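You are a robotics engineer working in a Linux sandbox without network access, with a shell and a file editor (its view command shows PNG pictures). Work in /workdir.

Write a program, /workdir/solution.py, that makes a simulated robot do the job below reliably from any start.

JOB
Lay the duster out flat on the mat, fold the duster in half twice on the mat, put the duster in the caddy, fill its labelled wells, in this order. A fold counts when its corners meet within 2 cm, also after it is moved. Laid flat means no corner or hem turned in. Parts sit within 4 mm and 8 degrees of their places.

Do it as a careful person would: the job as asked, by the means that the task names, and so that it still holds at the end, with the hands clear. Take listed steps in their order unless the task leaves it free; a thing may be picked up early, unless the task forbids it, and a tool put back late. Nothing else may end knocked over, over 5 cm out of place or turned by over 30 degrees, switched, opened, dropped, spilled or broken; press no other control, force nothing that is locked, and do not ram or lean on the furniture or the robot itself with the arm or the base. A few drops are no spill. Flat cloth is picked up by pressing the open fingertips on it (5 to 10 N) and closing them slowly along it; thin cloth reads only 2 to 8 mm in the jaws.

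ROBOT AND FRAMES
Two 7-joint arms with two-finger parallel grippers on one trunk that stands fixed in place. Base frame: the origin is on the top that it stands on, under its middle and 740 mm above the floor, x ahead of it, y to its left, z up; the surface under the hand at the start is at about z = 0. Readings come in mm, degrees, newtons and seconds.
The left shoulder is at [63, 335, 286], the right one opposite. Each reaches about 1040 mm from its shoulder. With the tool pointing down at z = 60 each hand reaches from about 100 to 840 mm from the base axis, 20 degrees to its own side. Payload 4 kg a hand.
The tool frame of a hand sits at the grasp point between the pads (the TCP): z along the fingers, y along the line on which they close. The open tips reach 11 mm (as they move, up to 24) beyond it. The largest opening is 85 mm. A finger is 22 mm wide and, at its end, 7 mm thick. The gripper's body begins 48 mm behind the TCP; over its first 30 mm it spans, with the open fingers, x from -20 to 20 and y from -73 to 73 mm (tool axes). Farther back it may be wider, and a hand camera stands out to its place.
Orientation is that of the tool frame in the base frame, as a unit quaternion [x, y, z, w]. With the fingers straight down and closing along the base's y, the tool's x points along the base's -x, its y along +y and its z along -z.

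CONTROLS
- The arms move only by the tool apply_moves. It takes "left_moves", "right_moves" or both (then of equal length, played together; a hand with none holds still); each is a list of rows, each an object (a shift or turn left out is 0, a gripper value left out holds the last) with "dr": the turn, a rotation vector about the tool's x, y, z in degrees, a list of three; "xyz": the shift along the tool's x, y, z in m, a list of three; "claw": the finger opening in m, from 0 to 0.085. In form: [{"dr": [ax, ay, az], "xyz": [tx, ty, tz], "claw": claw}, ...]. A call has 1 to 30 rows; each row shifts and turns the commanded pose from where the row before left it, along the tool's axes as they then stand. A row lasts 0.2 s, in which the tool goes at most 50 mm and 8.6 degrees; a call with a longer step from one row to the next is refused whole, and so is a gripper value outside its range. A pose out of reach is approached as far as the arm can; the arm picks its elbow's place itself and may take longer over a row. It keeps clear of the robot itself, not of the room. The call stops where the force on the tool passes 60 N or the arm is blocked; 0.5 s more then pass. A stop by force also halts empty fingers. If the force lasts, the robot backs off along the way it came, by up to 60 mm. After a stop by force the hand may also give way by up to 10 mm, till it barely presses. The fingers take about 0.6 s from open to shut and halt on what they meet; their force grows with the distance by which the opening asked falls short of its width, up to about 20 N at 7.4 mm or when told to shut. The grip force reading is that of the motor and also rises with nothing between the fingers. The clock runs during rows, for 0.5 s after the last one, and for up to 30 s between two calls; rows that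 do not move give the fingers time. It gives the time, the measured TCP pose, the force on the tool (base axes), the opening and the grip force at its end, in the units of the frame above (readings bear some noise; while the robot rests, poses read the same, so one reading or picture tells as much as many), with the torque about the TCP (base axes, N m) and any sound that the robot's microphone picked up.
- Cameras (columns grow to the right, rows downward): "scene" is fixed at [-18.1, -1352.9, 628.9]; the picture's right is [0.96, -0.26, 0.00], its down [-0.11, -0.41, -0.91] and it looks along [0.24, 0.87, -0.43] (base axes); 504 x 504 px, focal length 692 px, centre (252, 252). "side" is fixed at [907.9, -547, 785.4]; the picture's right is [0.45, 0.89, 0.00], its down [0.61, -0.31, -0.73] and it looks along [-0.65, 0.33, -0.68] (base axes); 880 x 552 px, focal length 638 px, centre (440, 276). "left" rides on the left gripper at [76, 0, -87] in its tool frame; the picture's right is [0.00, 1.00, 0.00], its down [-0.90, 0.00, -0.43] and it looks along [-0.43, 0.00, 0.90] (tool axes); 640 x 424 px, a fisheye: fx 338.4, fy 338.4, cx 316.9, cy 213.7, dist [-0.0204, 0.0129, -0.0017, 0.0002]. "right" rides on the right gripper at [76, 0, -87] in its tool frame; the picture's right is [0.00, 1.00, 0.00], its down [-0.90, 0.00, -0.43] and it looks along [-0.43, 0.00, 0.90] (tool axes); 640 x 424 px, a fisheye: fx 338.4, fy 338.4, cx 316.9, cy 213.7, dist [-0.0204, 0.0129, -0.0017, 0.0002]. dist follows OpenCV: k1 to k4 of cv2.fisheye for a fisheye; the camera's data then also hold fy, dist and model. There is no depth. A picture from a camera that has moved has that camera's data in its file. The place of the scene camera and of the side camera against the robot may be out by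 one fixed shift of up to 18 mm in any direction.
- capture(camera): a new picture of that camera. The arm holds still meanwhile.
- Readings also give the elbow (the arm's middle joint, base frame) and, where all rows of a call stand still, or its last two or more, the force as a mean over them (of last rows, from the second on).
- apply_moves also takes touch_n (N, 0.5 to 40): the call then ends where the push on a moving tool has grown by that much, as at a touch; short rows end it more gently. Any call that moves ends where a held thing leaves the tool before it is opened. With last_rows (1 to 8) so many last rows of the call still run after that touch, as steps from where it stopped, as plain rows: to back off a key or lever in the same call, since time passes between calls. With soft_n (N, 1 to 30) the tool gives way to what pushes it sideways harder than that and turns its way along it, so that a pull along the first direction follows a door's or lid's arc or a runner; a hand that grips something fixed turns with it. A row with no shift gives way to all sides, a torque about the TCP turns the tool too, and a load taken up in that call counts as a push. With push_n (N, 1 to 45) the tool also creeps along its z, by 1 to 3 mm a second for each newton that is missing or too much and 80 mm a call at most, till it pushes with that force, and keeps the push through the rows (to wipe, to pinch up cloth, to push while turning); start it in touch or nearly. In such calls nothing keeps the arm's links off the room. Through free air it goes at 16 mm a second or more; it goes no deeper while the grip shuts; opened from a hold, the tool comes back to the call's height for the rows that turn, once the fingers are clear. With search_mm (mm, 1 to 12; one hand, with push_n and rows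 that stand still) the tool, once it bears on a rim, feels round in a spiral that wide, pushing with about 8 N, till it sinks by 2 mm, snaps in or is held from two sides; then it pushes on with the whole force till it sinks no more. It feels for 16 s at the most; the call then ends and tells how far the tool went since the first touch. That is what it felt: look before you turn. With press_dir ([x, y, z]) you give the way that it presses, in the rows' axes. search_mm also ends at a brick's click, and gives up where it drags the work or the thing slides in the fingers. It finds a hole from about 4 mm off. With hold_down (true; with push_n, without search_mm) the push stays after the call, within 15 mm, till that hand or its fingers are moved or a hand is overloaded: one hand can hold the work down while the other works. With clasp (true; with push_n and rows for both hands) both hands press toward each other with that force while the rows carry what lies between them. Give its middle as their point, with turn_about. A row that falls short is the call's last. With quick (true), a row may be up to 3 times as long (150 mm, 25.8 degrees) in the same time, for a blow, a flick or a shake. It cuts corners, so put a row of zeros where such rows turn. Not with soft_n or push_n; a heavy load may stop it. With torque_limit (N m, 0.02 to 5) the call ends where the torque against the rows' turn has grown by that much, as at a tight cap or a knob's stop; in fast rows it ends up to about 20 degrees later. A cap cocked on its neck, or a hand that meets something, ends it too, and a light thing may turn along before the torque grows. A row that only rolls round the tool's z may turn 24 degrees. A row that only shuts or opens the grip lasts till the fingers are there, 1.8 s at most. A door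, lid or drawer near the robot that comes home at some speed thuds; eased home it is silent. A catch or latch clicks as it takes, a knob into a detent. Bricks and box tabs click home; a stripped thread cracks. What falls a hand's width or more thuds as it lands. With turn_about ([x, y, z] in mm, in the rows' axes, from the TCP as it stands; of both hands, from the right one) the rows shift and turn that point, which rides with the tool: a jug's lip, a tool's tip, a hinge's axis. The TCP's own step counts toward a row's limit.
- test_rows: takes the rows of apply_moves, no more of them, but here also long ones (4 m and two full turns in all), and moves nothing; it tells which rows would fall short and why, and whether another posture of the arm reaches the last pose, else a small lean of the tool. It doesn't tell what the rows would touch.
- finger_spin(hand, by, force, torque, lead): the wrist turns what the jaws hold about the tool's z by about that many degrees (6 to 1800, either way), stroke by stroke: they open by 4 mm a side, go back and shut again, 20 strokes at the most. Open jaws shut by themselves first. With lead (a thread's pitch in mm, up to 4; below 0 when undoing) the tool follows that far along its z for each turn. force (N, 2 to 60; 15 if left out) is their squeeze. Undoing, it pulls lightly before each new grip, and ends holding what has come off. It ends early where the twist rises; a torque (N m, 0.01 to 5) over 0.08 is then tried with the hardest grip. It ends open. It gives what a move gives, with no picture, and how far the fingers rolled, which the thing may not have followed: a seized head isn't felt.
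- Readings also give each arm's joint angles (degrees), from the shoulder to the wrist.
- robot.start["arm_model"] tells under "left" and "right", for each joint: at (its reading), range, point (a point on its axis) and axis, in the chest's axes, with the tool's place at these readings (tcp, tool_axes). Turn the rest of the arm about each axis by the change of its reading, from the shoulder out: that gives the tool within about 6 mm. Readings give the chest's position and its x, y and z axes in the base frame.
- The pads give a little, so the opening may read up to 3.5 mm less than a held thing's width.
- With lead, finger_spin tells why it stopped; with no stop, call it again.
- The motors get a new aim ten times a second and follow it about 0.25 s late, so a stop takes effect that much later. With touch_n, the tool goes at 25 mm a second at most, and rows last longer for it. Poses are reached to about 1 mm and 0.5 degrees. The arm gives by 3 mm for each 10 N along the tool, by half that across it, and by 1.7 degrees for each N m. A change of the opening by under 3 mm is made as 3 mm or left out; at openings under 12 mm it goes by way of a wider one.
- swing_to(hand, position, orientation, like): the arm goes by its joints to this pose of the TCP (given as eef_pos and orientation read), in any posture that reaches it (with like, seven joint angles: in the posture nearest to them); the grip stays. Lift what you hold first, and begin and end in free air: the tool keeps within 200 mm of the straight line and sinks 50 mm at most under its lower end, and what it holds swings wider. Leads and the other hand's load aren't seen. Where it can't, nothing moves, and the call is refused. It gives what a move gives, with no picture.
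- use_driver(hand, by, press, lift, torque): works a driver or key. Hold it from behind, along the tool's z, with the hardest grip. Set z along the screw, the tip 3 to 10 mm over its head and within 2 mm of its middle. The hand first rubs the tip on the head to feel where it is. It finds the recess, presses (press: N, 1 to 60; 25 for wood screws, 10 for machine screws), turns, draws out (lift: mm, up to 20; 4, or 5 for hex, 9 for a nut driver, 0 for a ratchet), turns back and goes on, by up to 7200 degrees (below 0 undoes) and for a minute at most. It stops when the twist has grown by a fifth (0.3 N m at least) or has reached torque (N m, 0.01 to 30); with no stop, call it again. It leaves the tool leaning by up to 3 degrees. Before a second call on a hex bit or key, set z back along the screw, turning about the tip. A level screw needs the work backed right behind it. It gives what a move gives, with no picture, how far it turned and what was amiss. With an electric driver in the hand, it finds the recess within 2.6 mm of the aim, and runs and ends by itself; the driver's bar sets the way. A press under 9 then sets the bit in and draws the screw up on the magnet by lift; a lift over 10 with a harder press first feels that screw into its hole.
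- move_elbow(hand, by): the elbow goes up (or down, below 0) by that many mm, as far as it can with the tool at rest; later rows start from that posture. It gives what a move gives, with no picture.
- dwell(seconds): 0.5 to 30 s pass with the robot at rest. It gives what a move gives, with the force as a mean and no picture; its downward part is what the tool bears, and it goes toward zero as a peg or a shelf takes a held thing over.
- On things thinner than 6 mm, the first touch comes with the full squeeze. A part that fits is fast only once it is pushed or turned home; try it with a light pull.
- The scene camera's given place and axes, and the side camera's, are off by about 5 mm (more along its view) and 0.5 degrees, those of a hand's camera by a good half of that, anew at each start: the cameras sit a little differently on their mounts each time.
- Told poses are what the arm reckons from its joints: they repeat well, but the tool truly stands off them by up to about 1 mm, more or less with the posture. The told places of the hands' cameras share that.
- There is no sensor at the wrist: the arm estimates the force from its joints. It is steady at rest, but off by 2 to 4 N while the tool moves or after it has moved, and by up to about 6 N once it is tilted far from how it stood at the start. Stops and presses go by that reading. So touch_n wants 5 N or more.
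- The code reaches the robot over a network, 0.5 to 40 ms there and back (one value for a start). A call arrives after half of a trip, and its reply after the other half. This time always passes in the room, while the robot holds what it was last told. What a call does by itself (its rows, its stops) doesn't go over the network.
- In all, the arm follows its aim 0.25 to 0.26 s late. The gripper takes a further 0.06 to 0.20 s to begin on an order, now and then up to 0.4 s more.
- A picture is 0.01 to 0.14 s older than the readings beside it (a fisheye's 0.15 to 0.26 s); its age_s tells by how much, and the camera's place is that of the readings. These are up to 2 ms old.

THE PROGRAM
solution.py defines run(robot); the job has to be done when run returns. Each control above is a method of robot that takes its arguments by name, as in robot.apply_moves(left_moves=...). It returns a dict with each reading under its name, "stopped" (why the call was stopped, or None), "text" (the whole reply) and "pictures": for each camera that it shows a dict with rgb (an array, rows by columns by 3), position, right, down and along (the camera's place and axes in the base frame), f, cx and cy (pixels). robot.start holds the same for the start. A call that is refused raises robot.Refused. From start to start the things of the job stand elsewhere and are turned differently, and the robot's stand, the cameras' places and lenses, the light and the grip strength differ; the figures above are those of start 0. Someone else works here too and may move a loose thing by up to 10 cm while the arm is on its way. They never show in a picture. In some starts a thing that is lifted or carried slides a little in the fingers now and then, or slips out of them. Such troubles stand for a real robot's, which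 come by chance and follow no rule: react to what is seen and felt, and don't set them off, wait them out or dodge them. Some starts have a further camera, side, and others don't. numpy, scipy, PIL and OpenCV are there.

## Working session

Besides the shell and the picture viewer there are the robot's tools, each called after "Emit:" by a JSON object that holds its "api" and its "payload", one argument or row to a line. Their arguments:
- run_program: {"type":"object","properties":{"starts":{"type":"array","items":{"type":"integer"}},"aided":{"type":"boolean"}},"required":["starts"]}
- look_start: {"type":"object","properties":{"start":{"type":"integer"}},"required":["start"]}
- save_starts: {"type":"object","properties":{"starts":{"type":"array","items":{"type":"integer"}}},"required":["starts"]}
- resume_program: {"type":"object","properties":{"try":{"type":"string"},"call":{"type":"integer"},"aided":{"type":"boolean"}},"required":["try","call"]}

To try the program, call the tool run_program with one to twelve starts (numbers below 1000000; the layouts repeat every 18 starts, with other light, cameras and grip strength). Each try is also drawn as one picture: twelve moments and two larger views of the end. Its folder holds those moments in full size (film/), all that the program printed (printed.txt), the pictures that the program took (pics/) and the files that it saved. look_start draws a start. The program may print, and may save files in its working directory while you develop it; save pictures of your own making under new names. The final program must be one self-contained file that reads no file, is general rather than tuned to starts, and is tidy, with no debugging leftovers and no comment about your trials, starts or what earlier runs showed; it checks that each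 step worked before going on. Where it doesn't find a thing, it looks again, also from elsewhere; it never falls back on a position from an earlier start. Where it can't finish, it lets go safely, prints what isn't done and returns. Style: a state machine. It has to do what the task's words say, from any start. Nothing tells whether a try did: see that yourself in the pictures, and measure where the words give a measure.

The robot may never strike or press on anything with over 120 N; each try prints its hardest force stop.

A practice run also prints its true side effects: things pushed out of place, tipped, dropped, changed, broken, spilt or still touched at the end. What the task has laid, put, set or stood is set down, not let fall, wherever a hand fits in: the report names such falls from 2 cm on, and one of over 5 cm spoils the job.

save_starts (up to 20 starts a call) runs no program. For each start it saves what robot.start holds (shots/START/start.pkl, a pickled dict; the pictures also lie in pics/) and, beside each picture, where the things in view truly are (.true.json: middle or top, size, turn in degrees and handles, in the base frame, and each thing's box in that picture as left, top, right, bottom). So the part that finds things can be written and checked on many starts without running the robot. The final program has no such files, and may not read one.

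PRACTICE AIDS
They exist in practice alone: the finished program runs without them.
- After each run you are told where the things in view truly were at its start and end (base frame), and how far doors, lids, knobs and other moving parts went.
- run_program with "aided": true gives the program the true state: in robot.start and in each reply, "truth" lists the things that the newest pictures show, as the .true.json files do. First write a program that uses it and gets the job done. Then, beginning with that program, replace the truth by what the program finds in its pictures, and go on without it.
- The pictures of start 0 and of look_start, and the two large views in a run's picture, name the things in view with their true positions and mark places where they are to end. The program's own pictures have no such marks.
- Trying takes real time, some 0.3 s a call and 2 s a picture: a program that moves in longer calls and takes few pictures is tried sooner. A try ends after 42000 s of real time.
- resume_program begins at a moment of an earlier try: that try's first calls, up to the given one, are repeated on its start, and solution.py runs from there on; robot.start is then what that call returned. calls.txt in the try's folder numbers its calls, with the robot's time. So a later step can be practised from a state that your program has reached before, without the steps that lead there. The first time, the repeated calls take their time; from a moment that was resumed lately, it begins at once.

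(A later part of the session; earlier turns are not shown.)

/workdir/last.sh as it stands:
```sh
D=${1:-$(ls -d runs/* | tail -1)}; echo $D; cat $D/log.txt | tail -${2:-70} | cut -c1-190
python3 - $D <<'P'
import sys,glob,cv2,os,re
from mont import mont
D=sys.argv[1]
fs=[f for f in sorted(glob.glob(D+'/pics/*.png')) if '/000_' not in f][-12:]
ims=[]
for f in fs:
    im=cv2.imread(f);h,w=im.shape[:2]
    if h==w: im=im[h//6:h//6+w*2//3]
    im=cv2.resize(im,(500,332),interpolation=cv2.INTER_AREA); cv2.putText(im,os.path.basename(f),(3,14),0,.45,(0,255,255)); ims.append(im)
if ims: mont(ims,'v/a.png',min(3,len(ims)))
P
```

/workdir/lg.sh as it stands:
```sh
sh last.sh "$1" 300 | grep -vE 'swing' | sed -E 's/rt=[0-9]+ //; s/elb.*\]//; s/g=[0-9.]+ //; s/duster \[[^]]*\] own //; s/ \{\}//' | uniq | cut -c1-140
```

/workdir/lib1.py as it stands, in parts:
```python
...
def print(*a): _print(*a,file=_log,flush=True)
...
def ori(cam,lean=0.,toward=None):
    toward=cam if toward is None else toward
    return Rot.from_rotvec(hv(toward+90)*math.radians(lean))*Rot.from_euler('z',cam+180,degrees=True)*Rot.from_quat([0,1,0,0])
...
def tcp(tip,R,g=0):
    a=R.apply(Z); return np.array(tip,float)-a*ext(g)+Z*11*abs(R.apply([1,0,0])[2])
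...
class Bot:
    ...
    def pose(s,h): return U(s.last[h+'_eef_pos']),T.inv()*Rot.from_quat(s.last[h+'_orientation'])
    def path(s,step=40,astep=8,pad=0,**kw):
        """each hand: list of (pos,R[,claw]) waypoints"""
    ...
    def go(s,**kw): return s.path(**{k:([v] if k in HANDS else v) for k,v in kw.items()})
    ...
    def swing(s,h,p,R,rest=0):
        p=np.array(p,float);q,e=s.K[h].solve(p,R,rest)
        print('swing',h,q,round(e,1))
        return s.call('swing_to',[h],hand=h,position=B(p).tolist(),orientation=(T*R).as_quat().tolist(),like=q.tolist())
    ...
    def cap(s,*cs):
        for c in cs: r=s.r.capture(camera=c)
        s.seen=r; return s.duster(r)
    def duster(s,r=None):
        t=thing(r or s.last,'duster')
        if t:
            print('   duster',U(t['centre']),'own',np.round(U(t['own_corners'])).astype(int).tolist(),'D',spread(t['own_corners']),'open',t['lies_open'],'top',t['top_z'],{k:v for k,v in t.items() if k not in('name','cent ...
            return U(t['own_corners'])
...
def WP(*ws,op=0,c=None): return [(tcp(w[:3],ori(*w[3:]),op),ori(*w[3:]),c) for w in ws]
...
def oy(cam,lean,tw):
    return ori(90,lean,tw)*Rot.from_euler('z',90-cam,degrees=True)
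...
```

```bash
cd /workdir; sh lg.sh
```

```text
runs/060_start4
   [[-86, -113, 18], [259, -130, 1], [273, 228, 1], [-78, 218, 9]] D (495, 495) open 0.98 top 22.0
t=150.8 l [-33.2  72.5 170.3] F=[0.9, 0.0, 0.9] gap=35.6 J=[ 62  19 -21 113   9  49 -41]  
t=150.8 r [239.1  49.1 148.7] F=[1.1, -0.8, 0.5] gap=35.6 J=[ 42  10  26 131  -6  40 -58]  
t=152.1 l [-54.5  52.4  28.2] F=[0.5, 2.2, 0.0] gap=35.6 J=[ 73  36 -12 122  18  23 -54]  
t=152.1 r [237.3  48.2  29.1] F=[0.9, 0.0, -0.1] gap=35.6 J=[ 28  31  11 140 -27  12 -38]  
t=155.4 l [-54.3  52.2  27.7] F=[1.8, 2.0, 5.5] gap=2.5 J=[ 74  36 -12 122  18  23 -55]  
t=155.4 r [237.5  49.4  27.2] F=[0.7, -1.3, 5.6] gap=2.0 J=[ 27  31   9 140 -28  11 -37]  
   [[-90, -100, 19], [263, -112, 1], [274, 210, 1], [-81, 205, 4]] D (478, 478) open 0.91 top 19.0
t=158.3 l [-40.9  52.1 216.9] F=[0.7, -0.2, 0.4] gap=2.5 J=[ 64  16 -21 107   7  58 -43]  
t=158.3 r [249.   49.7 217.6] F=[0.5, -0.7, -0.6] gap=2.0 J=[ 47   2  30 123  -1  55 -62]  
   [[-76, 37, 37], [275, 43, 29], [284, 54, 30], [-69, 51, 39]] D (360, 360) open 0.07 top 208.0
   [[-76, 39, 37], [274, 42, 29], [284, 54, 30], [-70, 52, 39]] D (360, 360) open 0.07 top 208.0
t=162.8 l [-39.7 207.1  36.5] F=[0.4, 0.1, 0.6] gap=2.5 J=[ 48  32 -11 132  19  17 -31]  
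t=162.8 r [249.4 208.8  36.3] F=[0.3, -1.3, 0.8] gap=2.0 J=[ 42  39  20 111 -24  34 -50]  
   [[-73, 59, 28], [277, 45, 3], [286, 53, 1], [-70, 57, 14]] D (359, 360) open 0.5 top 28.0
t=164.3 l [-38.9 207.   36.4] F=[-0.2, 0.5, 0.6] gap=36.4 J=[ 48  32 -11 132  19  18 -31]  
t=164.3 r [249.3 208.7  36.2] F=[0.4, -1.5, 0.7] gap=36.1 J=[ 42  39  20 111 -24  34 -50]  
t=167.0 l [100.1 207.5 158.8] F=[-0.5, 0.4, -0.6] gap=40.3 J=[ 40  29 -19  99  11  53 -18]  
t=167.0 r [378.4 165.3 150.1] F=[-1.2, 0.0, 0.9] gap=80.1 J=[ 10  39  10  84 -16  76 -19]  
   [[-74, 58, 27], [277, 45, 3], [286, 53, 1], [-70, 57, 14]] D (360, 361) open 0.52 top 27.0
```

View /workdir/v/a.png

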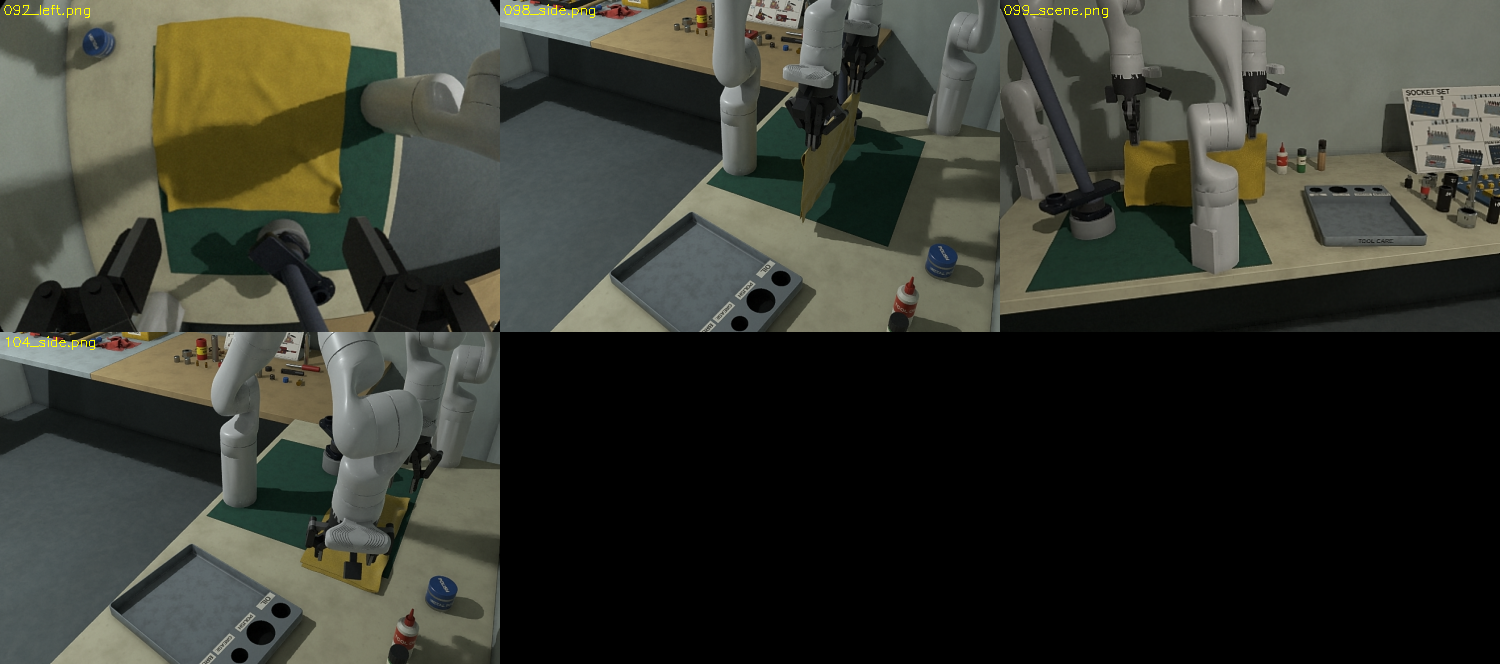

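```bash
cd /workdir; tail -3 runs/060_start4/calls.txt; cat >> lib1.py <<'EOF'
def nf(c):
    o=np.argsort(-c[:,0]);return c[o[:2]],c[o[2:]]
NEAR=[1,2];FAR=[0,3]
def page(b,F,V,dv,du=42,lean=45,pics=1,yaw=25):
    FL=F+180;v=V+dv
    def W(*ws): return [(tcp(w[:3],oy(*w[3:])),oy(*w[3:])) for w in ws]
    b.path(right=W((FL+105,v,80,90+yaw/2,45,0),(FL+60,v,112,90+yaw,18,0),(FL,v,125,90+yaw,15,180)),step=20);c=b.duster()
    if pics:b.cap('side')
    F=c[FAR,0].mean();FL=F+180
    b.path(right=W((FL-65,v,100,90+yaw,38,178),(FL-115,v,55,90+yaw*.6,lean,175)),step=20);c=b.duster()
    if pics:b.cap('side','right')
    F=c[FAR,0].mean();v=c[FAR,1].mean()+dv
    b.path(right=W((F+du,v,15,90,lean,175)),step=15);c=b.duster()
    if pics:b.cap('right')
    b.go(right=(None,None,20),pad=1);b.duster()
    b.go(right=(b.pose('right')[0]+[-40,3,18],None),step=15);b.duster()
    b.go(right=(b.pose('right')[0]+[20,0,110],ori(90)));b.duster()
    b.go(right=([120,70,230],ori(90,10,-90)))
    b.cap('right','side')
def thread(b,ur,vs):
    RL=ori(0,20,180)
    b.path(left=[(tcp([ur-25,vs,80],RL),RL),(tcp([ur-2,vs,7],RL,40),RL)],step=35)
    b.go(left=(None,None,0),pad=2);b.duster()
    RL=ori(0,32,180)
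    b.go(left=(tcp([ur-30,vs-28,115],RL),RL),step=20);c=b.duster()
    R=ori(175,50,15)
    b.swing('right',[ur+100,vs-13,140],R)
    b.path(right=[([ur+40,vs-30,90],R,80),([ur-5,vs-43,55],R,80)],step=18);b.duster()
    b.go(right=(None,None,22),pad=1);b.duster()
    R=ori(145,50,5)
    b.go(right=([ur+7,vs-78,43],R),left=(tcp([ur-31,vs-25,125],RL),RL),step=12);b.duster()
    b.go(right=(None,None,0),pad=2);c=b.duster()
    p,R=b.pose('right');d=R.inv().apply(c[NEAR]-p);print('# in jaws',d)
    return d
EOF
cat > e51.py <<'EOF'
def run(robot):
    b=Bot(robot)
    ur,vs=250,208
    d=thread(b,ur,vs)
    b.cap('right','side')
    b.path(right=[([275,115,50],ori(110,50,0)),([335,100,60],ori(95,50,0))],left=[([255,195,110],ori(0,25,180)),([315,198,70],ori(0,25,180))],step=20);c=b.duster()
    b.go(left=(None,None,30),pad=1)
    b.path(left=[(b.pose('left')[0]+[-60,20,120],ori(0)),([-60,290,330],ori(0))]);c=b.duster()
    b.cap('right')
    page(b,c[FAR,0].mean(),c[FAR,1].mean(),abs(d.mean(0)[0])-15)
EOF
cat lib1.py e51.py > solution.py
```

```text
76 164.3 s apply_moves
77 167.0 s apply_moves
78 167.0 s capture
```

Emit:
{"api": "resume_program", "payload": {
  "try": "060_start4",
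  "call": 78,
  "aided": true
}}

```text
start 4: the program ran to its end; ended at 208 s after 27 calls; force stops 0; side effects: none; picture: runs/061_start4/film.png
truly, at the start (base frame, mm): duster middle [393.0, -526.0, 17.0], its own corners [[247.0, -512.0, 12.0], [364.0, -676.0, 5.0], [498.0, -587.0, 5.0], [402.0, -381.0, 5.0]], 34% lying open; mat top [110.0, -103.0, 2.0], turned 45.0 degrees; caddy top [391.0, -525.0, 4.0], turned 34.0 degrees; caddy middle [423.0, -503.0, 13.0], turned -56.0 degrees; tool oil dropper middle [174.0, -436.0, 54.0], turned -32.0 degrees; polish tin middle [396.0, -254.0, 23.0], turned 71.0 degrees; grease stick middle [266.0, -404.0, 40.0], turned 110.0 degrees; round brush middle [287.0, -322.0, 53.0], turned -50.0 degrees; deep twenty-four socket middle [585.0, -682.0, 33.0], turned -57.0 degrees; spark plug socket middle [641.0, -623.0, 32.0], turned -66.0 degrees; short thirty-two socket middle [524.0, -744.0, 19.0], turned 151.0 degrees; tall socket extension middle [639.0, -740.0, 63.0], turned -75.0 degrees; deep eighteen socket middle [576.0, -797.0, 33.0], turned 165.0 degrees; drive adaptor middle [705.0, -565.0, 20.0], turned -58.0 degrees; deep twenty-seven socket middle [699.0, -679.0, 33.0], turned -60.0 degrees; short twenty-four socket middle [756.0, -619.0, 19.0], turned 175.0 degrees
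truly, at the end (base frame, mm): duster middle [291.0, -59.0, 9.0], its own corners [[172.0, -40.0, 7.0], [177.0, -51.0, 8.0], [171.0, -46.0, 9.0], [181.0, -44.0, 5.0]], 25% lying open; mat top [110.0, -103.0, 2.0], turned 45.0 degrees; caddy top [391.0, -525.0, 4.0], turned 34.0 degrees; caddy middle [423.0, -503.0, 13.0], turned -56.0 degrees; tool oil dropper middle [606.0, -178.0, 54.0], turned 145.0 degrees; polish tin middle [528.0, -39.0, 23.0], turned -12.0 degrees; grease stick middle [652.0, -227.0, 40.0], turned -96.0 degrees; round brush middle [708.0, -276.0, 53.0], turned 85.0 degrees
```

```bash
cd /workdir; sh lg.sh
```

```text
runs/061_start4
t=168.9 l [241. 208.  32.] F=[0.6, -0.1, 2.9] gap=40.3 J=[ 48  46  -6  99  23  17 -28]  
t=170.4 l [240.6 208.   31.8] F=[0.7, -0.1, 2.4] gap=2.0 J=[ 48  46  -6  99  23  17 -28]  
   [[-73, 59, 27], [277, 45, 3], [286, 53, 1], [-70, 57, 14]] D (359, 360) open 0.51 top 27.0
t=172.1 l [206.  179.4 141.4] F=[0.4, 1.4, 1.6] gap=2.0 J=[ 64  29   8 114  24   7 -36]  
   [[-67, 57, 27], [281, 86, 2], [290, 92, 1], [-64, 57, 14]] D (359, 360) open 0.43 top 132.0
t=181.2 r [349.9 195.  140.7] F=[-1.9, -0.7, 0.9] gap=80.1 J=[ -1  61  -1  59 -22 105 133]  
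t=183.5 r [244.8 165.5  53.4] F=[-1.6, -1.2, 1.2] gap=80.1 J=[  4  59  -3  85 -25  81 138]  
   [[-67, 57, 27], [281, 86, 2], [290, 92, 1], [-64, 57, 14]] D (359, 360) open 0.43 top 132.0
t=185.0 r [245.  165.5  53.5] F=[-1.7, -1.2, 1.0] gap=22.4 J=[  4  59  -3  85 -25  81 138]  
   [[-64, 57, 27], [281, 96, 3], [290, 102, 1], [-61, 57, 14]] D (357, 358) open 0.42 top 132.0
t=186.3 l [206.3 182.6 151.2] F=[0.8, 0.7, 1.9] gap=2.0 J=[ 64  28   8 113  24   8 -36]  
t=186.3 r [258.2 129.7  43.2] F=[-0.5, 0.4, 1.5] gap=22.4 J=[  0  57   3  94 -31  76 124]  
   [[-62, 59, 27], [283, 98, 3], [292, 103, 1], [-59, 59, 14]] D (357, 358) open 0.42 top 142.0
t=187.8 r [257.2 130.   43.4] F=[-0.2, 0.5, 1.3] gap=2.5 J=[  0  57   3  94 -31  76 124]  
   [[-61, 59, 27], [279, 97, 6], [289, 105, 1], [-57, 59, 14]] D (353, 354) open 0.41 top 142.0
# in jaws [[-53.9  -0.5   9.4]
 [-57.2  12.1   4.4]]
   [[-61, 59, 27], [279, 97, 6], [289, 105, 1], [-57, 59, 14]] D (353, 354) open 0.41 top 142.0
t=190.2 l [314.9 197.9  70.7] F=[2.1, 0.2, 2.9] gap=2.0 J=[ 49  47  -6  88  21  21 -25]  
t=190.2 r [335.7  99.6  59.8] F=[-0.7, -0.6, 1.7] gap=2.5 J=[ -1  58  19  88 -36  88  87]  
   [[6, 94, 27], [337, 47, 43], [351, 53, 31], [10, 93, 14]] D (347, 348) open 0.46 top 73.0
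t=191.5 l [314.9 197.8  70.8] F=[1.9, 0.8, 3.1] gap=30.0 J=[ 49  47  -6  88  21  21 -26]  
t=195.0 l [-59.  292.  331.6] F=[-0.7, 0.1, 0.8] gap=30.0 J=[ 32  -3  -7 105  -1  78   6]  
   [[8, 95, 28], [336, 47, 42], [351, 53, 31], [11, 94, 14]] D (346, 346) open 0.47 top 73.0
t=198.0 r [182.2 134.6 149.7] F=[0.1, -0.6, -0.4] gap=2.5 J=[ 84  21  45 123   1  40  28]  
   [[13, 93, 27], [209, 85, 143], [210, 80, 152], [16, 91, 14]] D (198, 238) open 0.3 top 169.0
t=200.7 r [ 62.6 137.7  74.1] F=[0.5, -0.8, 0.1] gap=2.5 J=[104  51  32 107  12  58 -26]  
   [[12, 93, 27], [77, 83, 75], [74, 79, 85], [16, 91, 14]] D (66, 92) open 0.25 top 88.0
   [[12, 93, 27], [77, 83, 75], [73, 78, 84], [16, 91, 14]] D (66, 91) open 0.25 top 88.0
t=202.5 r [ 39.2 134.1  33.3] F=[2.1, -0.9, 0.2] gap=2.5 J=[102  55  25 104  15  56 -48]  
   [[6, 100, 27], [49, 80, 29], [41, 74, 38], [10, 98, 14]] D (47, 47) open 0.25 top 51.0
t=203.6 r [ 39.2 133.2  33.5] F=[2.0, -0.7, -0.8] gap=20.4 J=[102  55  25 104  15  56 -48]  
   [[6, 98, 26], [35, 80, 20], [26, 76, 26], [10, 96, 13]] D (34, 34) open 0.25 top 46.0
t=204.7 r [ -1.3 136.4  50.8] F=[0.2, -1.6, 0.3] gap=20.4 J=[103  54  22  98  14  64 -50]  
   [[1, 91, 18], [11, 86, 16], [1, 87, 22], [9, 93, 10]] D (11, 16) open 0.25 top 39.0
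t=206.4 r [ 19.7 137.2 161.2] F=[0.6, 0.4, 0.2] gap=20.4 J=[ 72  17  12 118  -5  46 -12]  
   [[-1, 88, 7], [11, 84, 8], [3, 83, 9], [8, 92, 5]] D (12, 12) open 0.25 top 38.0
t=207.7 r [119.6  69.1 230.9] F=[0.3, 0.2, -0.7] gap=20.4 J=[ 64  -8  16 130   4  48  -6]  
   [[-1, 88, 7], [11, 84, 8], [3, 83, 9], [8, 92, 5]] D (12, 12) open 0.25 top 38.0
```

View /workdir/v/a.png

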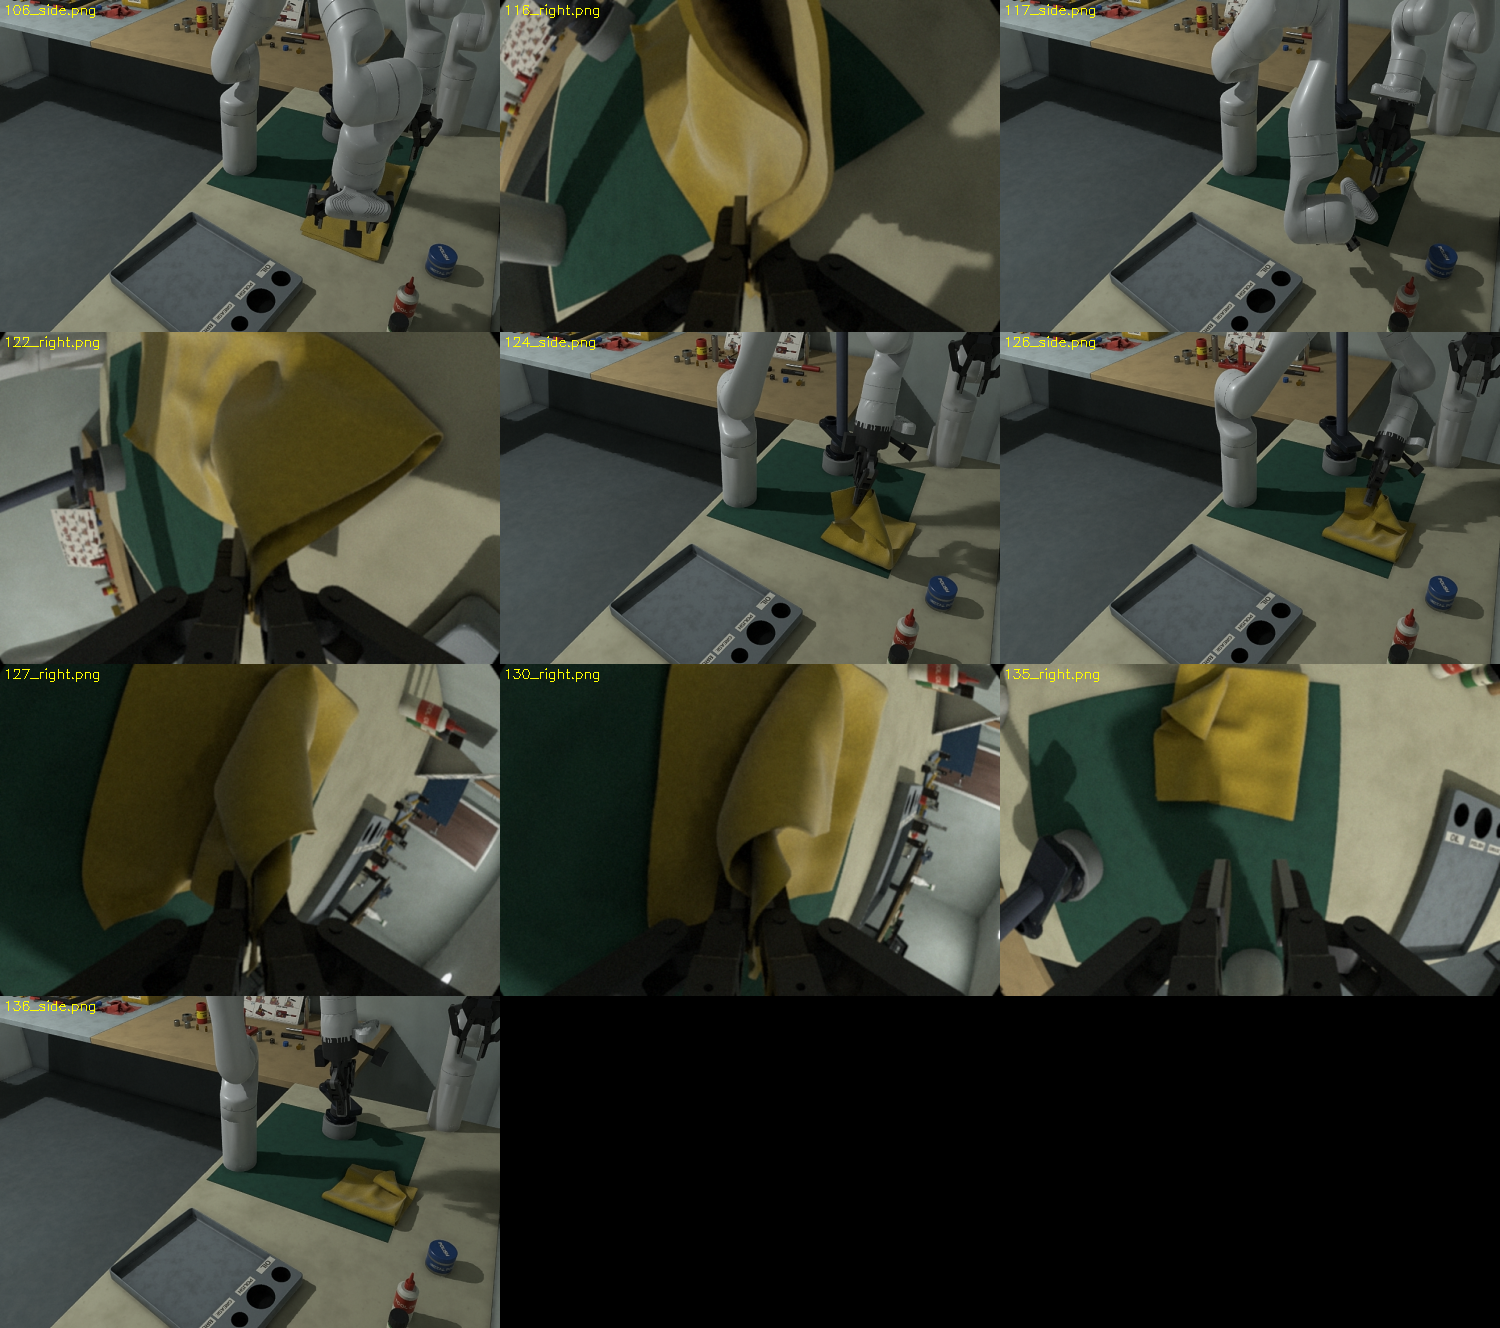

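```bash
cd /workdir; grep -n "19[0-9]\.[0-9] s" runs/061_start4/calls.txt; cat >> lib1.py <<'EOF'
def page2(b,F,V,ws,dv=40,du=42,lean=45,pics=1):
    FL=F+180
    def W(*ws): return [(tcp(w[:3],oy(*w[3:])),oy(*w[3:])) for w in ws]
    for seg in ws:
        b.path(right=W(*[(FL+w[0],V+w[1],w[2],90+w[3],abs(w[4]),0 if w[4]>0 else 180) for w in seg]),step=20);c=b.duster()
        if pics:b.cap('side','right')
    F=c[FAR,0].mean();v=c[FAR,1].mean()+dv
    b.path(right=W((F+du,v,15,90,lean,175)),step=15);c=b.duster()
    b.go(right=(None,None,20),pad=1);b.duster()
    b.go(right=(b.pose('right')[0]+[-40,3,18],None),step=15);b.duster()
    b.go(right=(b.pose('right')[0]+[20,0,110],ori(90)));b.duster()
    b.go(right=([100,130,230],ori(90,10,-90)))
    b.cap('right','side')
EOF
cat > e52.py <<'EOF'
def run(robot):
    b=Bot(robot)
    c=b.duster(robot.start)
    if c is None: c=b.cap('side')
    page2(b,c[FAR,0].mean(),c[FAR,1].mean(),[[(105,50,85,12,45),(60,80,125,25,18)],[(0,100,142,30,-15)],[(-65,85,115,30,-38)],[(-115,55,60,15,-45)]])
EOF
cat lib1.py e52.py > solution.py
```

```text
89:89 190.2 s apply_moves
90:90 191.5 s apply_moves
91:91 195.0 s apply_moves
92:92 195.0 s capture
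93:93 198.0 s apply_moves
94:94 198.0 s capture
```

Emit:
{"api": "resume_program", "payload": {
  "try": "061_start4",
  "call": 92,
  "aided": true
}}

```text
start 4: the program ran to its end; ended at 210 s after 19 calls; force stops 0; side effects: none; picture: runs/062_start4/film.png
truly, at the start (base frame, mm): duster middle [393.0, -526.0, 17.0], its own corners [[247.0, -512.0, 12.0], [364.0, -676.0, 5.0], [498.0, -587.0, 5.0], [402.0, -381.0, 5.0]], 34% lying open; mat top [110.0, -103.0, 2.0], turned 45.0 degrees; caddy top [391.0, -525.0, 4.0], turned 34.0 degrees; caddy middle [423.0, -503.0, 13.0], turned -56.0 degrees; tool oil dropper middle [174.0, -436.0, 54.0], turned -32.0 degrees; polish tin middle [396.0, -254.0, 23.0], turned 71.0 degrees; grease stick middle [266.0, -404.0, 40.0], turned 110.0 degrees; round brush middle [287.0, -322.0, 53.0], turned -50.0 degrees; deep twenty-four socket middle [585.0, -682.0, 33.0], turned -57.0 degrees; spark plug socket middle [641.0, -623.0, 32.0], turned -66.0 degrees; short thirty-two socket middle [524.0, -744.0, 19.0], turned 151.0 degrees; tall socket extension middle [639.0, -740.0, 63.0], turned -75.0 degrees; deep eighteen socket middle [576.0, -797.0, 33.0], turned 165.0 degrees; drive adaptor middle [705.0, -565.0, 20.0], turned -58.0 degrees; deep twenty-seven socket middle [699.0, -679.0, 33.0], turned -60.0 degrees; short twenty-four socket middle [756.0, -619.0, 19.0], turned 175.0 degrees
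truly, at the end (base frame, mm): duster middle [300.0, -57.0, 10.0], its own corners [[186.0, -62.0, 22.0], [204.0, -92.0, 16.0], [194.0, -88.0, 19.0], [190.0, -65.0, 11.0]], 23% lying open; mat top [110.0, -103.0, 2.0], turned 45.0 degrees; caddy top [391.0, -525.0, 4.0], turned 34.0 degrees; caddy middle [423.0, -503.0, 13.0], turned -56.0 degrees; tool oil dropper middle [606.0, -178.0, 54.0], turned 145.0 degrees; polish tin middle [528.0, -39.0, 23.0], turned -12.0 degrees; grease stick middle [652.0, -227.0, 40.0], turned -96.0 degrees; round brush middle [708.0, -276.0, 53.0], turned 85.0 degrees
```

```bash
cd /workdir; sh lg.sh
```

```text
runs/062_start4
   [[8, 95, 28], [336, 47, 42], [351, 53, 31], [11, 94, 14]] D (346, 346) open 0.47 top 73.0
t=197.1 r [256.1 174.4 149.6] F=[0.4, -0.8, -0.4] gap=2.5 J=[ 28  29  20 104 -28  62  77]  
   [[25, 89, 27], [275, 124, 132], [289, 125, 134], [30, 88, 14]] D (266, 288) open 0.35 top 170.0
   [[25, 89, 26], [275, 124, 132], [289, 125, 134], [30, 88, 14]] D (266, 288) open 0.35 top 170.0
t=198.6 r [183.4 195.4 166.3] F=[0.0, -0.5, -0.1] gap=2.5 J=[ 70  24  31 110   4  49  30]  
   [[26, 88, 26], [212, 146, 161], [220, 146, 171], [30, 88, 14]] D (202, 254) open 0.27 top 184.0
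   [[26, 88, 26], [212, 146, 161], [219, 146, 171], [30, 88, 14]] D (201, 253) open 0.27 top 184.0
t=200.8 r [109.  179.8 138. ] F=[0.8, -0.5, 0.1] gap=2.5 J=[108  44  53 110   4  52  11]  
   [[26, 88, 26], [137, 130, 144], [135, 127, 152], [30, 88, 14]] D (119, 178) open 0.25 top 154.0
t=202.3 r [ 87.3 167.2 113.2] F=[1.1, -0.4, 0.2] gap=2.5 J=[109  47  46 110   7  52  -4]  
   [[26, 88, 27], [111, 115, 116], [109, 112, 125], [30, 88, 14]] D (89, 138) open 0.24 top 128.0
t=204.6 r [ 53.7 129.9  32.4] F=[-0.2, -1.3, 1.8] gap=2.5 J=[102  55  26 106  14  55 -47]  
   [[27, 89, 27], [62, 74, 20], [56, 69, 34], [30, 88, 14]] D (39, 39) open 0.23 top 50.0
t=205.7 r [ 53.1 130.   32.9] F=[-0.7, -1.0, 0.9] gap=20.4 J=[102  55  26 106  14  55 -47]  
   [[26, 88, 27], [61, 74, 19], [51, 69, 24], [30, 86, 14]] D (38, 39) open 0.23 top 43.0
t=206.8 r [ 12.7 133.1  50.3] F=[-0.7, 0.0, -0.1] gap=20.4 J=[103  54  23 100  14  62 -49]  
   [[25, 83, 22], [59, 74, 16], [49, 70, 19], [30, 83, 11]] D (35, 35) open 0.23 top 44.0
t=208.5 r [ 33.  131.8 161.1] F=[0.6, -1.6, -0.2] gap=20.4 J=[ 71  16  13 119  -4  45 -11]  
   [[25, 83, 22], [59, 74, 16], [49, 70, 19], [30, 83, 11]] D (35, 35) open 0.23 top 44.0
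t=209.6 r [100.7 130.5 229.3] F=[1.6, -0.9, -0.4] gap=20.4 J=[ 65   1  16 122   0  47  -4]  
   [[25, 83, 22], [59, 74, 16], [49, 70, 19], [30, 83, 11]] D (35, 35) open 0.23 top 44.0
```

View /workdir/v/a.png

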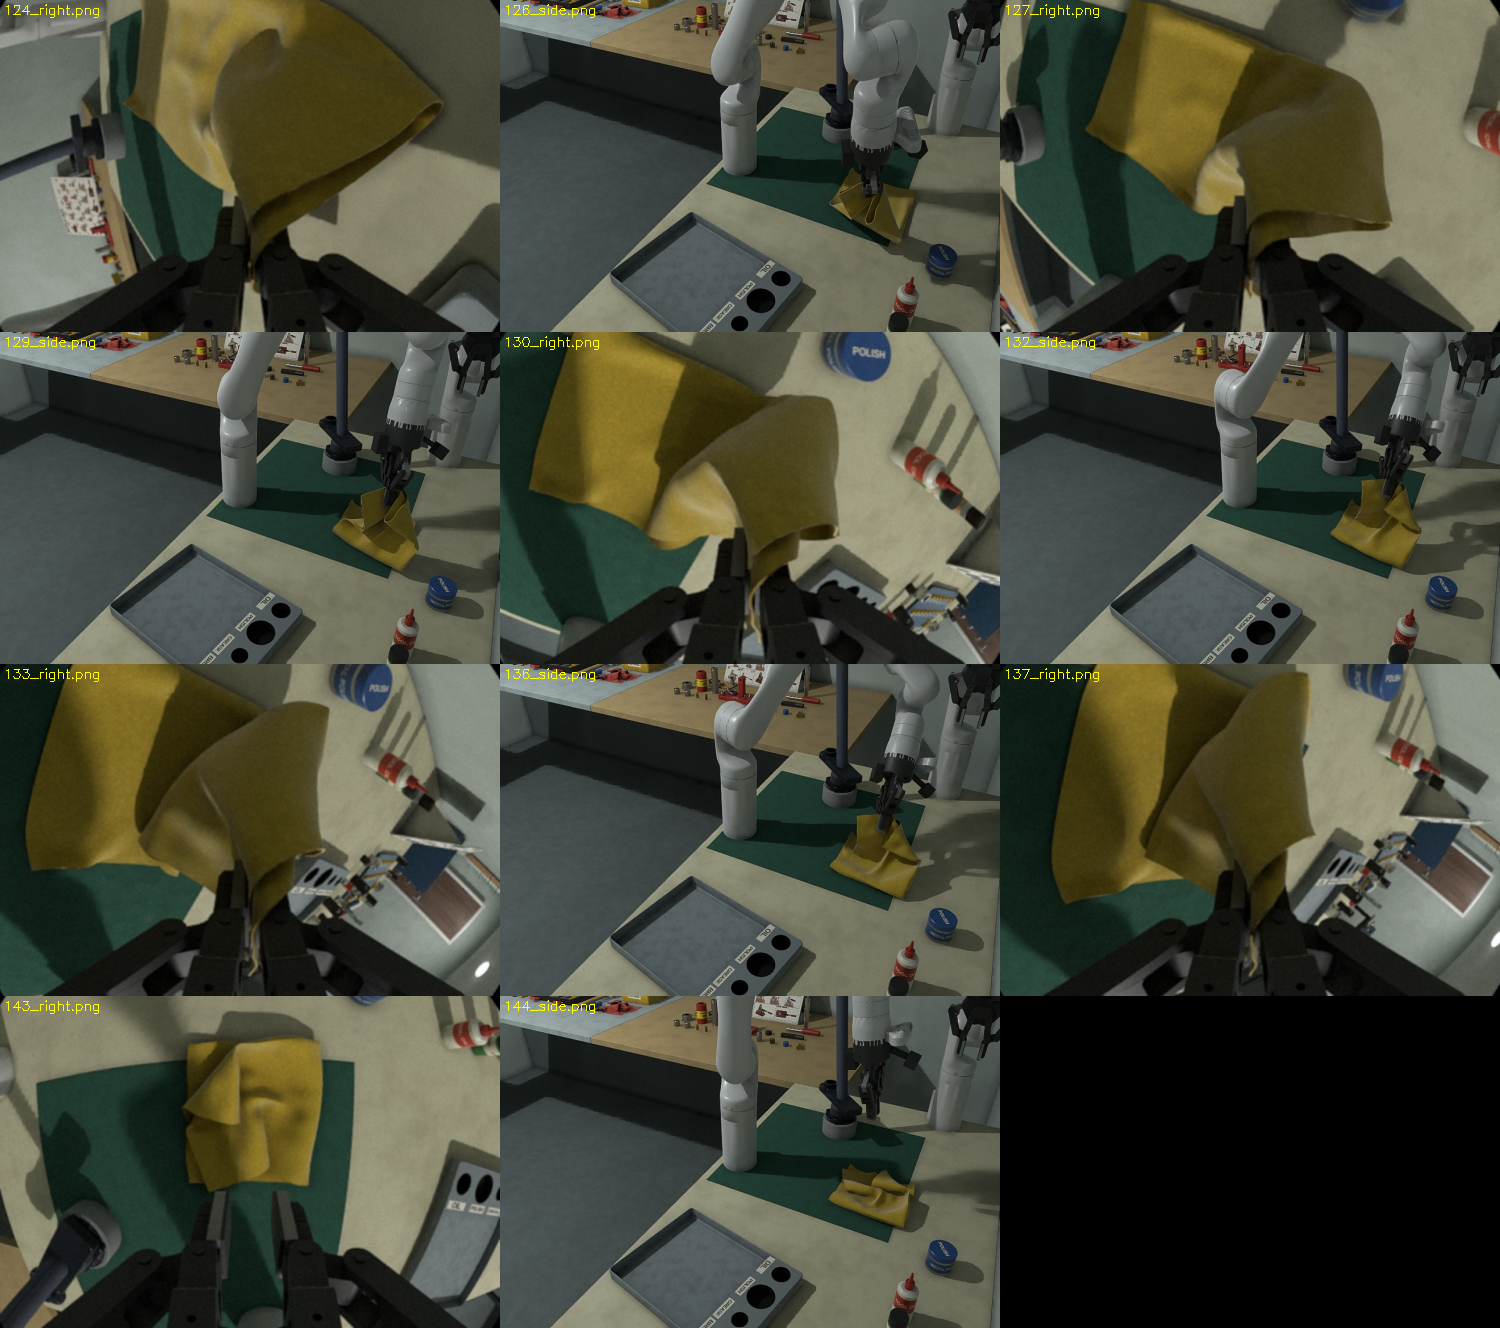

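```bash
cd /workdir; sh lg.sh runs/057_start4
```

```text
runs/057_start4
t=180.4 l [207.  183.3 151.7] F=[-0.3, 0.1, 2.4] gap=2.0 J=[ 66  28  12 113   6   8 -18]  
t=180.4 r [256.8 130.   43.3] F=[-1.6, -2.0, 1.2] gap=22.1 J=[  0  56   4  95 -32  76 124]  
   [[293, 105, 1], [284, 108, 1], [-63, 52, 3], [-54, 44, 6]] D (360, 360) open 0.41 top 142.0
t=181.9 r [256.8 130.   43.3] F=[-1.5, -1.9, 1.3] gap=2.5 J=[  0  56   4  95 -32  76 124]  
   [[293, 101, 7], [280, 107, 2], [-62, 52, 3], [-53, 45, 6]] D (359, 359) open 0.4 top 141.0
# in jaws [[-58.5   7.5  -2.9]
 [-50.4  10.3  10.2]]
t=184.2 l [314.5 169.8  69.8] F=[0.7, 0.7, 3.2] gap=2.0 J=[ 58  47   4  87   4  21 -14]  
t=184.2 r [335.7  72.   60.3] F=[-1.0, -1.1, 1.0] gap=2.5 J=[ -2  57  19  91 -34  86  90]  
   [[346, 14, 49], [339, 22, 38], [8, 81, 3], [16, 71, 5]] D (345, 348) open 0.45 top 72.0
t=185.5 l [314.4 169.8  69.5] F=[0.5, 0.4, 3.1] gap=30.0 J=[ 58  47   4  87   4  21 -14]  
t=189.5 l [-59.2 288.3 330.8] F=[-0.7, 1.7, 1.5] gap=30.0 J=[ 40  -3   0 105   0  78   4]  
   [[346, 15, 49], [339, 22, 38], [8, 82, 3], [16, 71, 5]] D (344, 347) open 0.47 top 72.0
t=192.7 r [186.1 131.7 150.1] F=[-0.5, -1.3, -0.6] gap=2.5 J=[ 83  21  45 123   0  40  30]  
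   [[199, 73, 149], [214, 83, 143], [18, 77, 3], [25, 68, 5]] D (196, 241) open 0.29 top 166.0
t=195.5 r [ 69.2 133.4  73.5] F=[0.6, -0.6, -0.9] gap=2.5 J=[105  51  34 108  12  56 -25]  
   [[69, 74, 75], [85, 81, 75], [18, 77, 3], [25, 68, 5]] D (67, 99) open 0.26 top 84.0
t=197.2 r [ 47.3 128.3  33.2] F=[0.4, -0.9, 0.1] gap=2.5 J=[103  55  27 106  13  55 -47]  
   [[35, 75, 14], [54, 74, 26], [16, 77, 3], [25, 67, 6]] D (38, 45) open 0.25 top 44.0
t=198.3 r [ 47.1 128.4  33.3] F=[0.3, -0.7, -0.7] gap=20.4 J=[103  55  27 106  13  55 -46]  
   [[35, 71, 13], [49, 74, 22], [16, 77, 3], [25, 67, 5]] D (33, 38) open 0.26 top 42.0
t=199.4 r [  6.2 131.7  51.5] F=[-0.6, -1.5, -1.0] gap=20.4 J=[103  53  22 100  14  63 -49]  
   [[13, 85, 3], [24, 89, 12], [16, 77, 3], [25, 67, 5]] D (22, 23) open 0.26 top 34.0
t=201.1 r [ 25.8 131.  161.4] F=[0.6, -0.5, 0.6] gap=20.4 J=[ 72  16  12 118  -4  46 -12]  
   [[13, 85, 3], [24, 89, 12], [16, 77, 3], [25, 67, 5]] D (22, 23) open 0.26 top 34.0
t=202.6 r [119.8  69.6 229.9] F=[1.9, -0.3, -0.5] gap=20.4 J=[ 65  -8  16 130   4  48  -6]  
   [[13, 85, 3], [24, 89, 12], [16, 77, 3], [25, 67, 5]] D (22, 23) open 0.26 top 34.0
```

View /workdir/v/a.png

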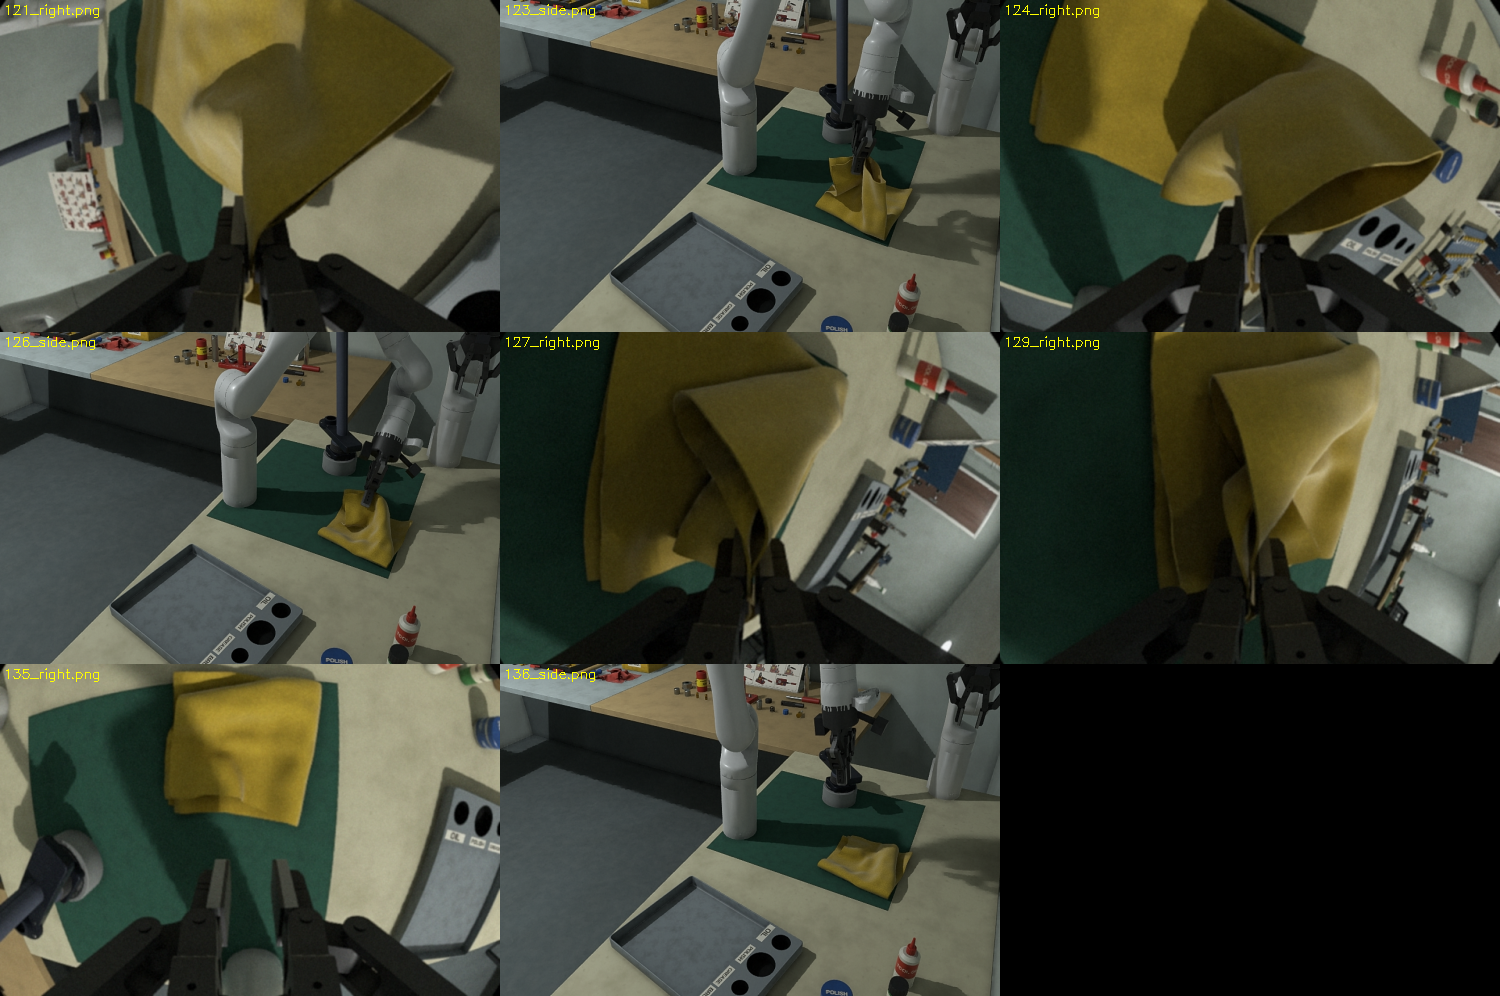

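```bash
cd /workdir; cat > e53.py <<'EOF'
def run(robot):
    b=Bot(robot)
    c=b.duster(robot.start)
    if c is None: c=b.cap('side')
    F,V=c[FAR,0].mean(),c[FAR,1].mean();FL=F+180
    def Wr(*ws):
        o=[]
        for u,v,z,y,l in ws:
            R=oy(90+y,abs(l),0 if l>0 else 180);o.append((tcp([FL+u,V+v,z],R),R))
        return o
    def Wl(*ws): return WP(*[(FL+u,V+v,z,0,l,180) for u,v,z,l in ws])
    b.path(right=Wr((105,35,80,10,45),(60,40,112,25,18),(0,40,125,35,-15)),left=Wl((115,150,70,22),(75,160,105,15),(25,162,120,15)),step=20);c=b.duster()
    b.cap('side','right')
    b.path(right=Wr((-65,40,100,30,-38),(-110,40,60,15,-45)),left=Wl((-40,162,105,20),(-90,162,70,25)),step=20);c=b.duster()
    b.cap('side','right')
    b.go(left=(None,None,30),pad=1);b.duster()
    b.cap('right')
    b.path(left=[(b.pose('left')[0]+[0,25,60],ori(0,10,180)),([-20,300,300],ori(0))]);c=b.duster()
    F=c[FAR,0].mean();V=c[FAR,1].mean();FL=F+180
    b.path(right=Wr((-138,40,15,0,-45)),step=15);c=b.duster()
    b.cap('right')
    b.go(right=(None,None,20),pad=1);b.duster()
    b.go(right=(b.pose('right')[0]+[-40,3,18],None),step=15);b.duster()
    b.go(right=(b.pose('right')[0]+[20,0,110],ori(90)));b.duster()
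    b.go(right=([100,130,230],ori(90,10,-90)))
    b.cap('right','side')
EOF
cat lib1.py e53.py > solution.py
```

```text
(no output)
```

Emit:
{"api": "resume_program", "payload": {
  "try": "061_start4",
  "call": 89,
  "aided": true
}}

```text
start 4: the program ran to its end; ended at 206 s after 17 calls; force stops 0; side effects: none; picture: runs/063_start4/film.png
truly, at the start (base frame, mm): duster middle [393.0, -526.0, 17.0], its own corners [[247.0, -512.0, 12.0], [364.0, -676.0, 5.0], [498.0, -587.0, 5.0], [402.0, -381.0, 5.0]], 34% lying open; mat top [110.0, -103.0, 2.0], turned 45.0 degrees; caddy top [391.0, -525.0, 4.0], turned 34.0 degrees; caddy middle [423.0, -503.0, 13.0], turned -56.0 degrees; tool oil dropper middle [174.0, -436.0, 54.0], turned -32.0 degrees; polish tin middle [396.0, -254.0, 23.0], turned 71.0 degrees; grease stick middle [266.0, -404.0, 40.0], turned 110.0 degrees; round brush middle [287.0, -322.0, 53.0], turned -50.0 degrees; deep twenty-four socket middle [585.0, -682.0, 33.0], turned -57.0 degrees; spark plug socket middle [641.0, -623.0, 32.0], turned -66.0 degrees; short thirty-two socket middle [524.0, -744.0, 19.0], turned 151.0 degrees; tall socket extension middle [639.0, -740.0, 63.0], turned -75.0 degrees; deep eighteen socket middle [576.0, -797.0, 33.0], turned 165.0 degrees; drive adaptor middle [705.0, -565.0, 20.0], turned -58.0 degrees; deep twenty-seven socket middle [699.0, -679.0, 33.0], turned -60.0 degrees; short twenty-four socket middle [756.0, -619.0, 19.0], turned 175.0 degrees
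truly, at the end (base frame, mm): duster middle [291.0, -60.0, 9.0], its own corners [[178.0, -61.0, 16.0], [184.0, -82.0, 6.0], [181.0, -86.0, 7.0], [185.0, -63.0, 5.0]], 27% lying open; mat top [110.0, -103.0, 2.0], turned 45.0 degrees; caddy top [391.0, -525.0, 4.0], turned 34.0 degrees; caddy middle [423.0, -503.0, 13.0], turned -56.0 degrees; tool oil dropper middle [606.0, -178.0, 54.0], turned 145.0 degrees; polish tin middle [528.0, -39.0, 23.0], turned -12.0 degrees; grease stick middle [652.0, -227.0, 40.0], turned -96.0 degrees; round brush middle [708.0, -276.0, 53.0], turned 85.0 degrees
```

```bash
cd /workdir; sh lg.sh
```

```text
runs/063_start4
   [[6, 94, 27], [337, 47, 43], [351, 53, 31], [10, 93, 14]] D (347, 348) open 0.46 top 73.0
t=193.2 l [204.2 245.5 149.4] F=[-11.8, -3.6, 6.9] gap=4.8 J=[ 35  33 -18  96  16  38 -15]  
t=193.2 r [182.8 139.2 149.8] F=[13.2, 2.8, -3.2] gap=2.5 J=[ 77  20  36 122   6  40  32]  
   [[25, 85, 27], [211, 89, 143], [228, 112, 163], [29, 84, 14]] D (204, 250) open 0.29 top 164.0
   [[25, 85, 27], [209, 89, 143], [228, 112, 163], [29, 84, 14]] D (204, 250) open 0.29 top 164.0
t=195.5 l [125.6 264.5 118.3] F=[1.2, 0.1, 1.4] gap=0.0 J=[ 42  25  -7 121  24  13 -26]  stopped in row 6 (left hand): the held thing left t
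t=195.5 r [ 90.8 126.6 108.6] F=[0.6, -0.4, -0.6] gap=2.5 J=[102  40  31 116  20  52 -19]  stopped in row 6 (left hand): the held thing left
   [[25, 85, 27], [113, 75, 111], [102, 74, 120], [29, 84, 14]] D (88, 129) open 0.25 top 123.0
   [[25, 85, 27], [113, 75, 111], [103, 74, 120], [29, 84, 14]] D (88, 129) open 0.25 top 123.0
t=196.8 l [125.7 264.3 118.3] F=[1.4, 0.0, 1.3] gap=30.0 J=[ 42  25  -7 121  24  13 -26]  
   [[25, 85, 27], [113, 75, 111], [103, 74, 120], [29, 84, 14]] D (88, 129) open 0.25 top 123.0
t=198.9 l [-20.6 299.7 300.4] F=[1.1, 1.8, -0.1] gap=30.0 J=[ 24   3 -16 105   1  72   5]  
   [[25, 85, 27], [113, 75, 111], [103, 74, 120], [29, 84, 14]] D (88, 129) open 0.25 top 123.0
t=201.0 r [ 51.5 124.5  32.5] F=[1.0, -0.7, 1.3] gap=2.5 J=[104  54  24 110  19  51 -54]  
   [[28, 81, 23], [45, 77, 17], [45, 69, 26], [33, 83, 11]] D (21, 24) open 0.26 top 46.0
t=202.1 r [ 51.8 124.5  32.6] F=[1.3, -1.1, 2.5] gap=19.9 J=[104  54  24 110  19  51 -54]  
   [[22, 78, 19], [40, 72, 10], [41, 65, 10], [27, 82, 8]] D (23, 25) open 0.26 top 43.0
t=203.2 r [ 12.1 127.2  49.9] F=[1.1, -0.7, -0.3] gap=20.4 J=[104  52  20 104  19  59 -56]  
   [[18, 78, 16], [37, 68, 6], [38, 62, 7], [25, 81, 5]] D (25, 27) open 0.27 top 40.0
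t=205.1 r [ 32.5 127.8 160.5] F=[-0.6, -0.6, 0.0] gap=20.4 J=[ 64  16   4 119  -1  45 -14]  
   [[18, 78, 16], [37, 67, 6], [38, 62, 7], [25, 81, 5]] D (25, 27) open 0.27 top 42.0
t=206.2 r [101.  129.8 230. ] F=[0.2, 0.3, 0.0] gap=20.4 J=[ 57   1   7 122   1  47  -5]  
   [[18, 78, 16], [37, 67, 6], [38, 62, 7], [25, 81, 5]] D (25, 27) open 0.27 top 42.0
```

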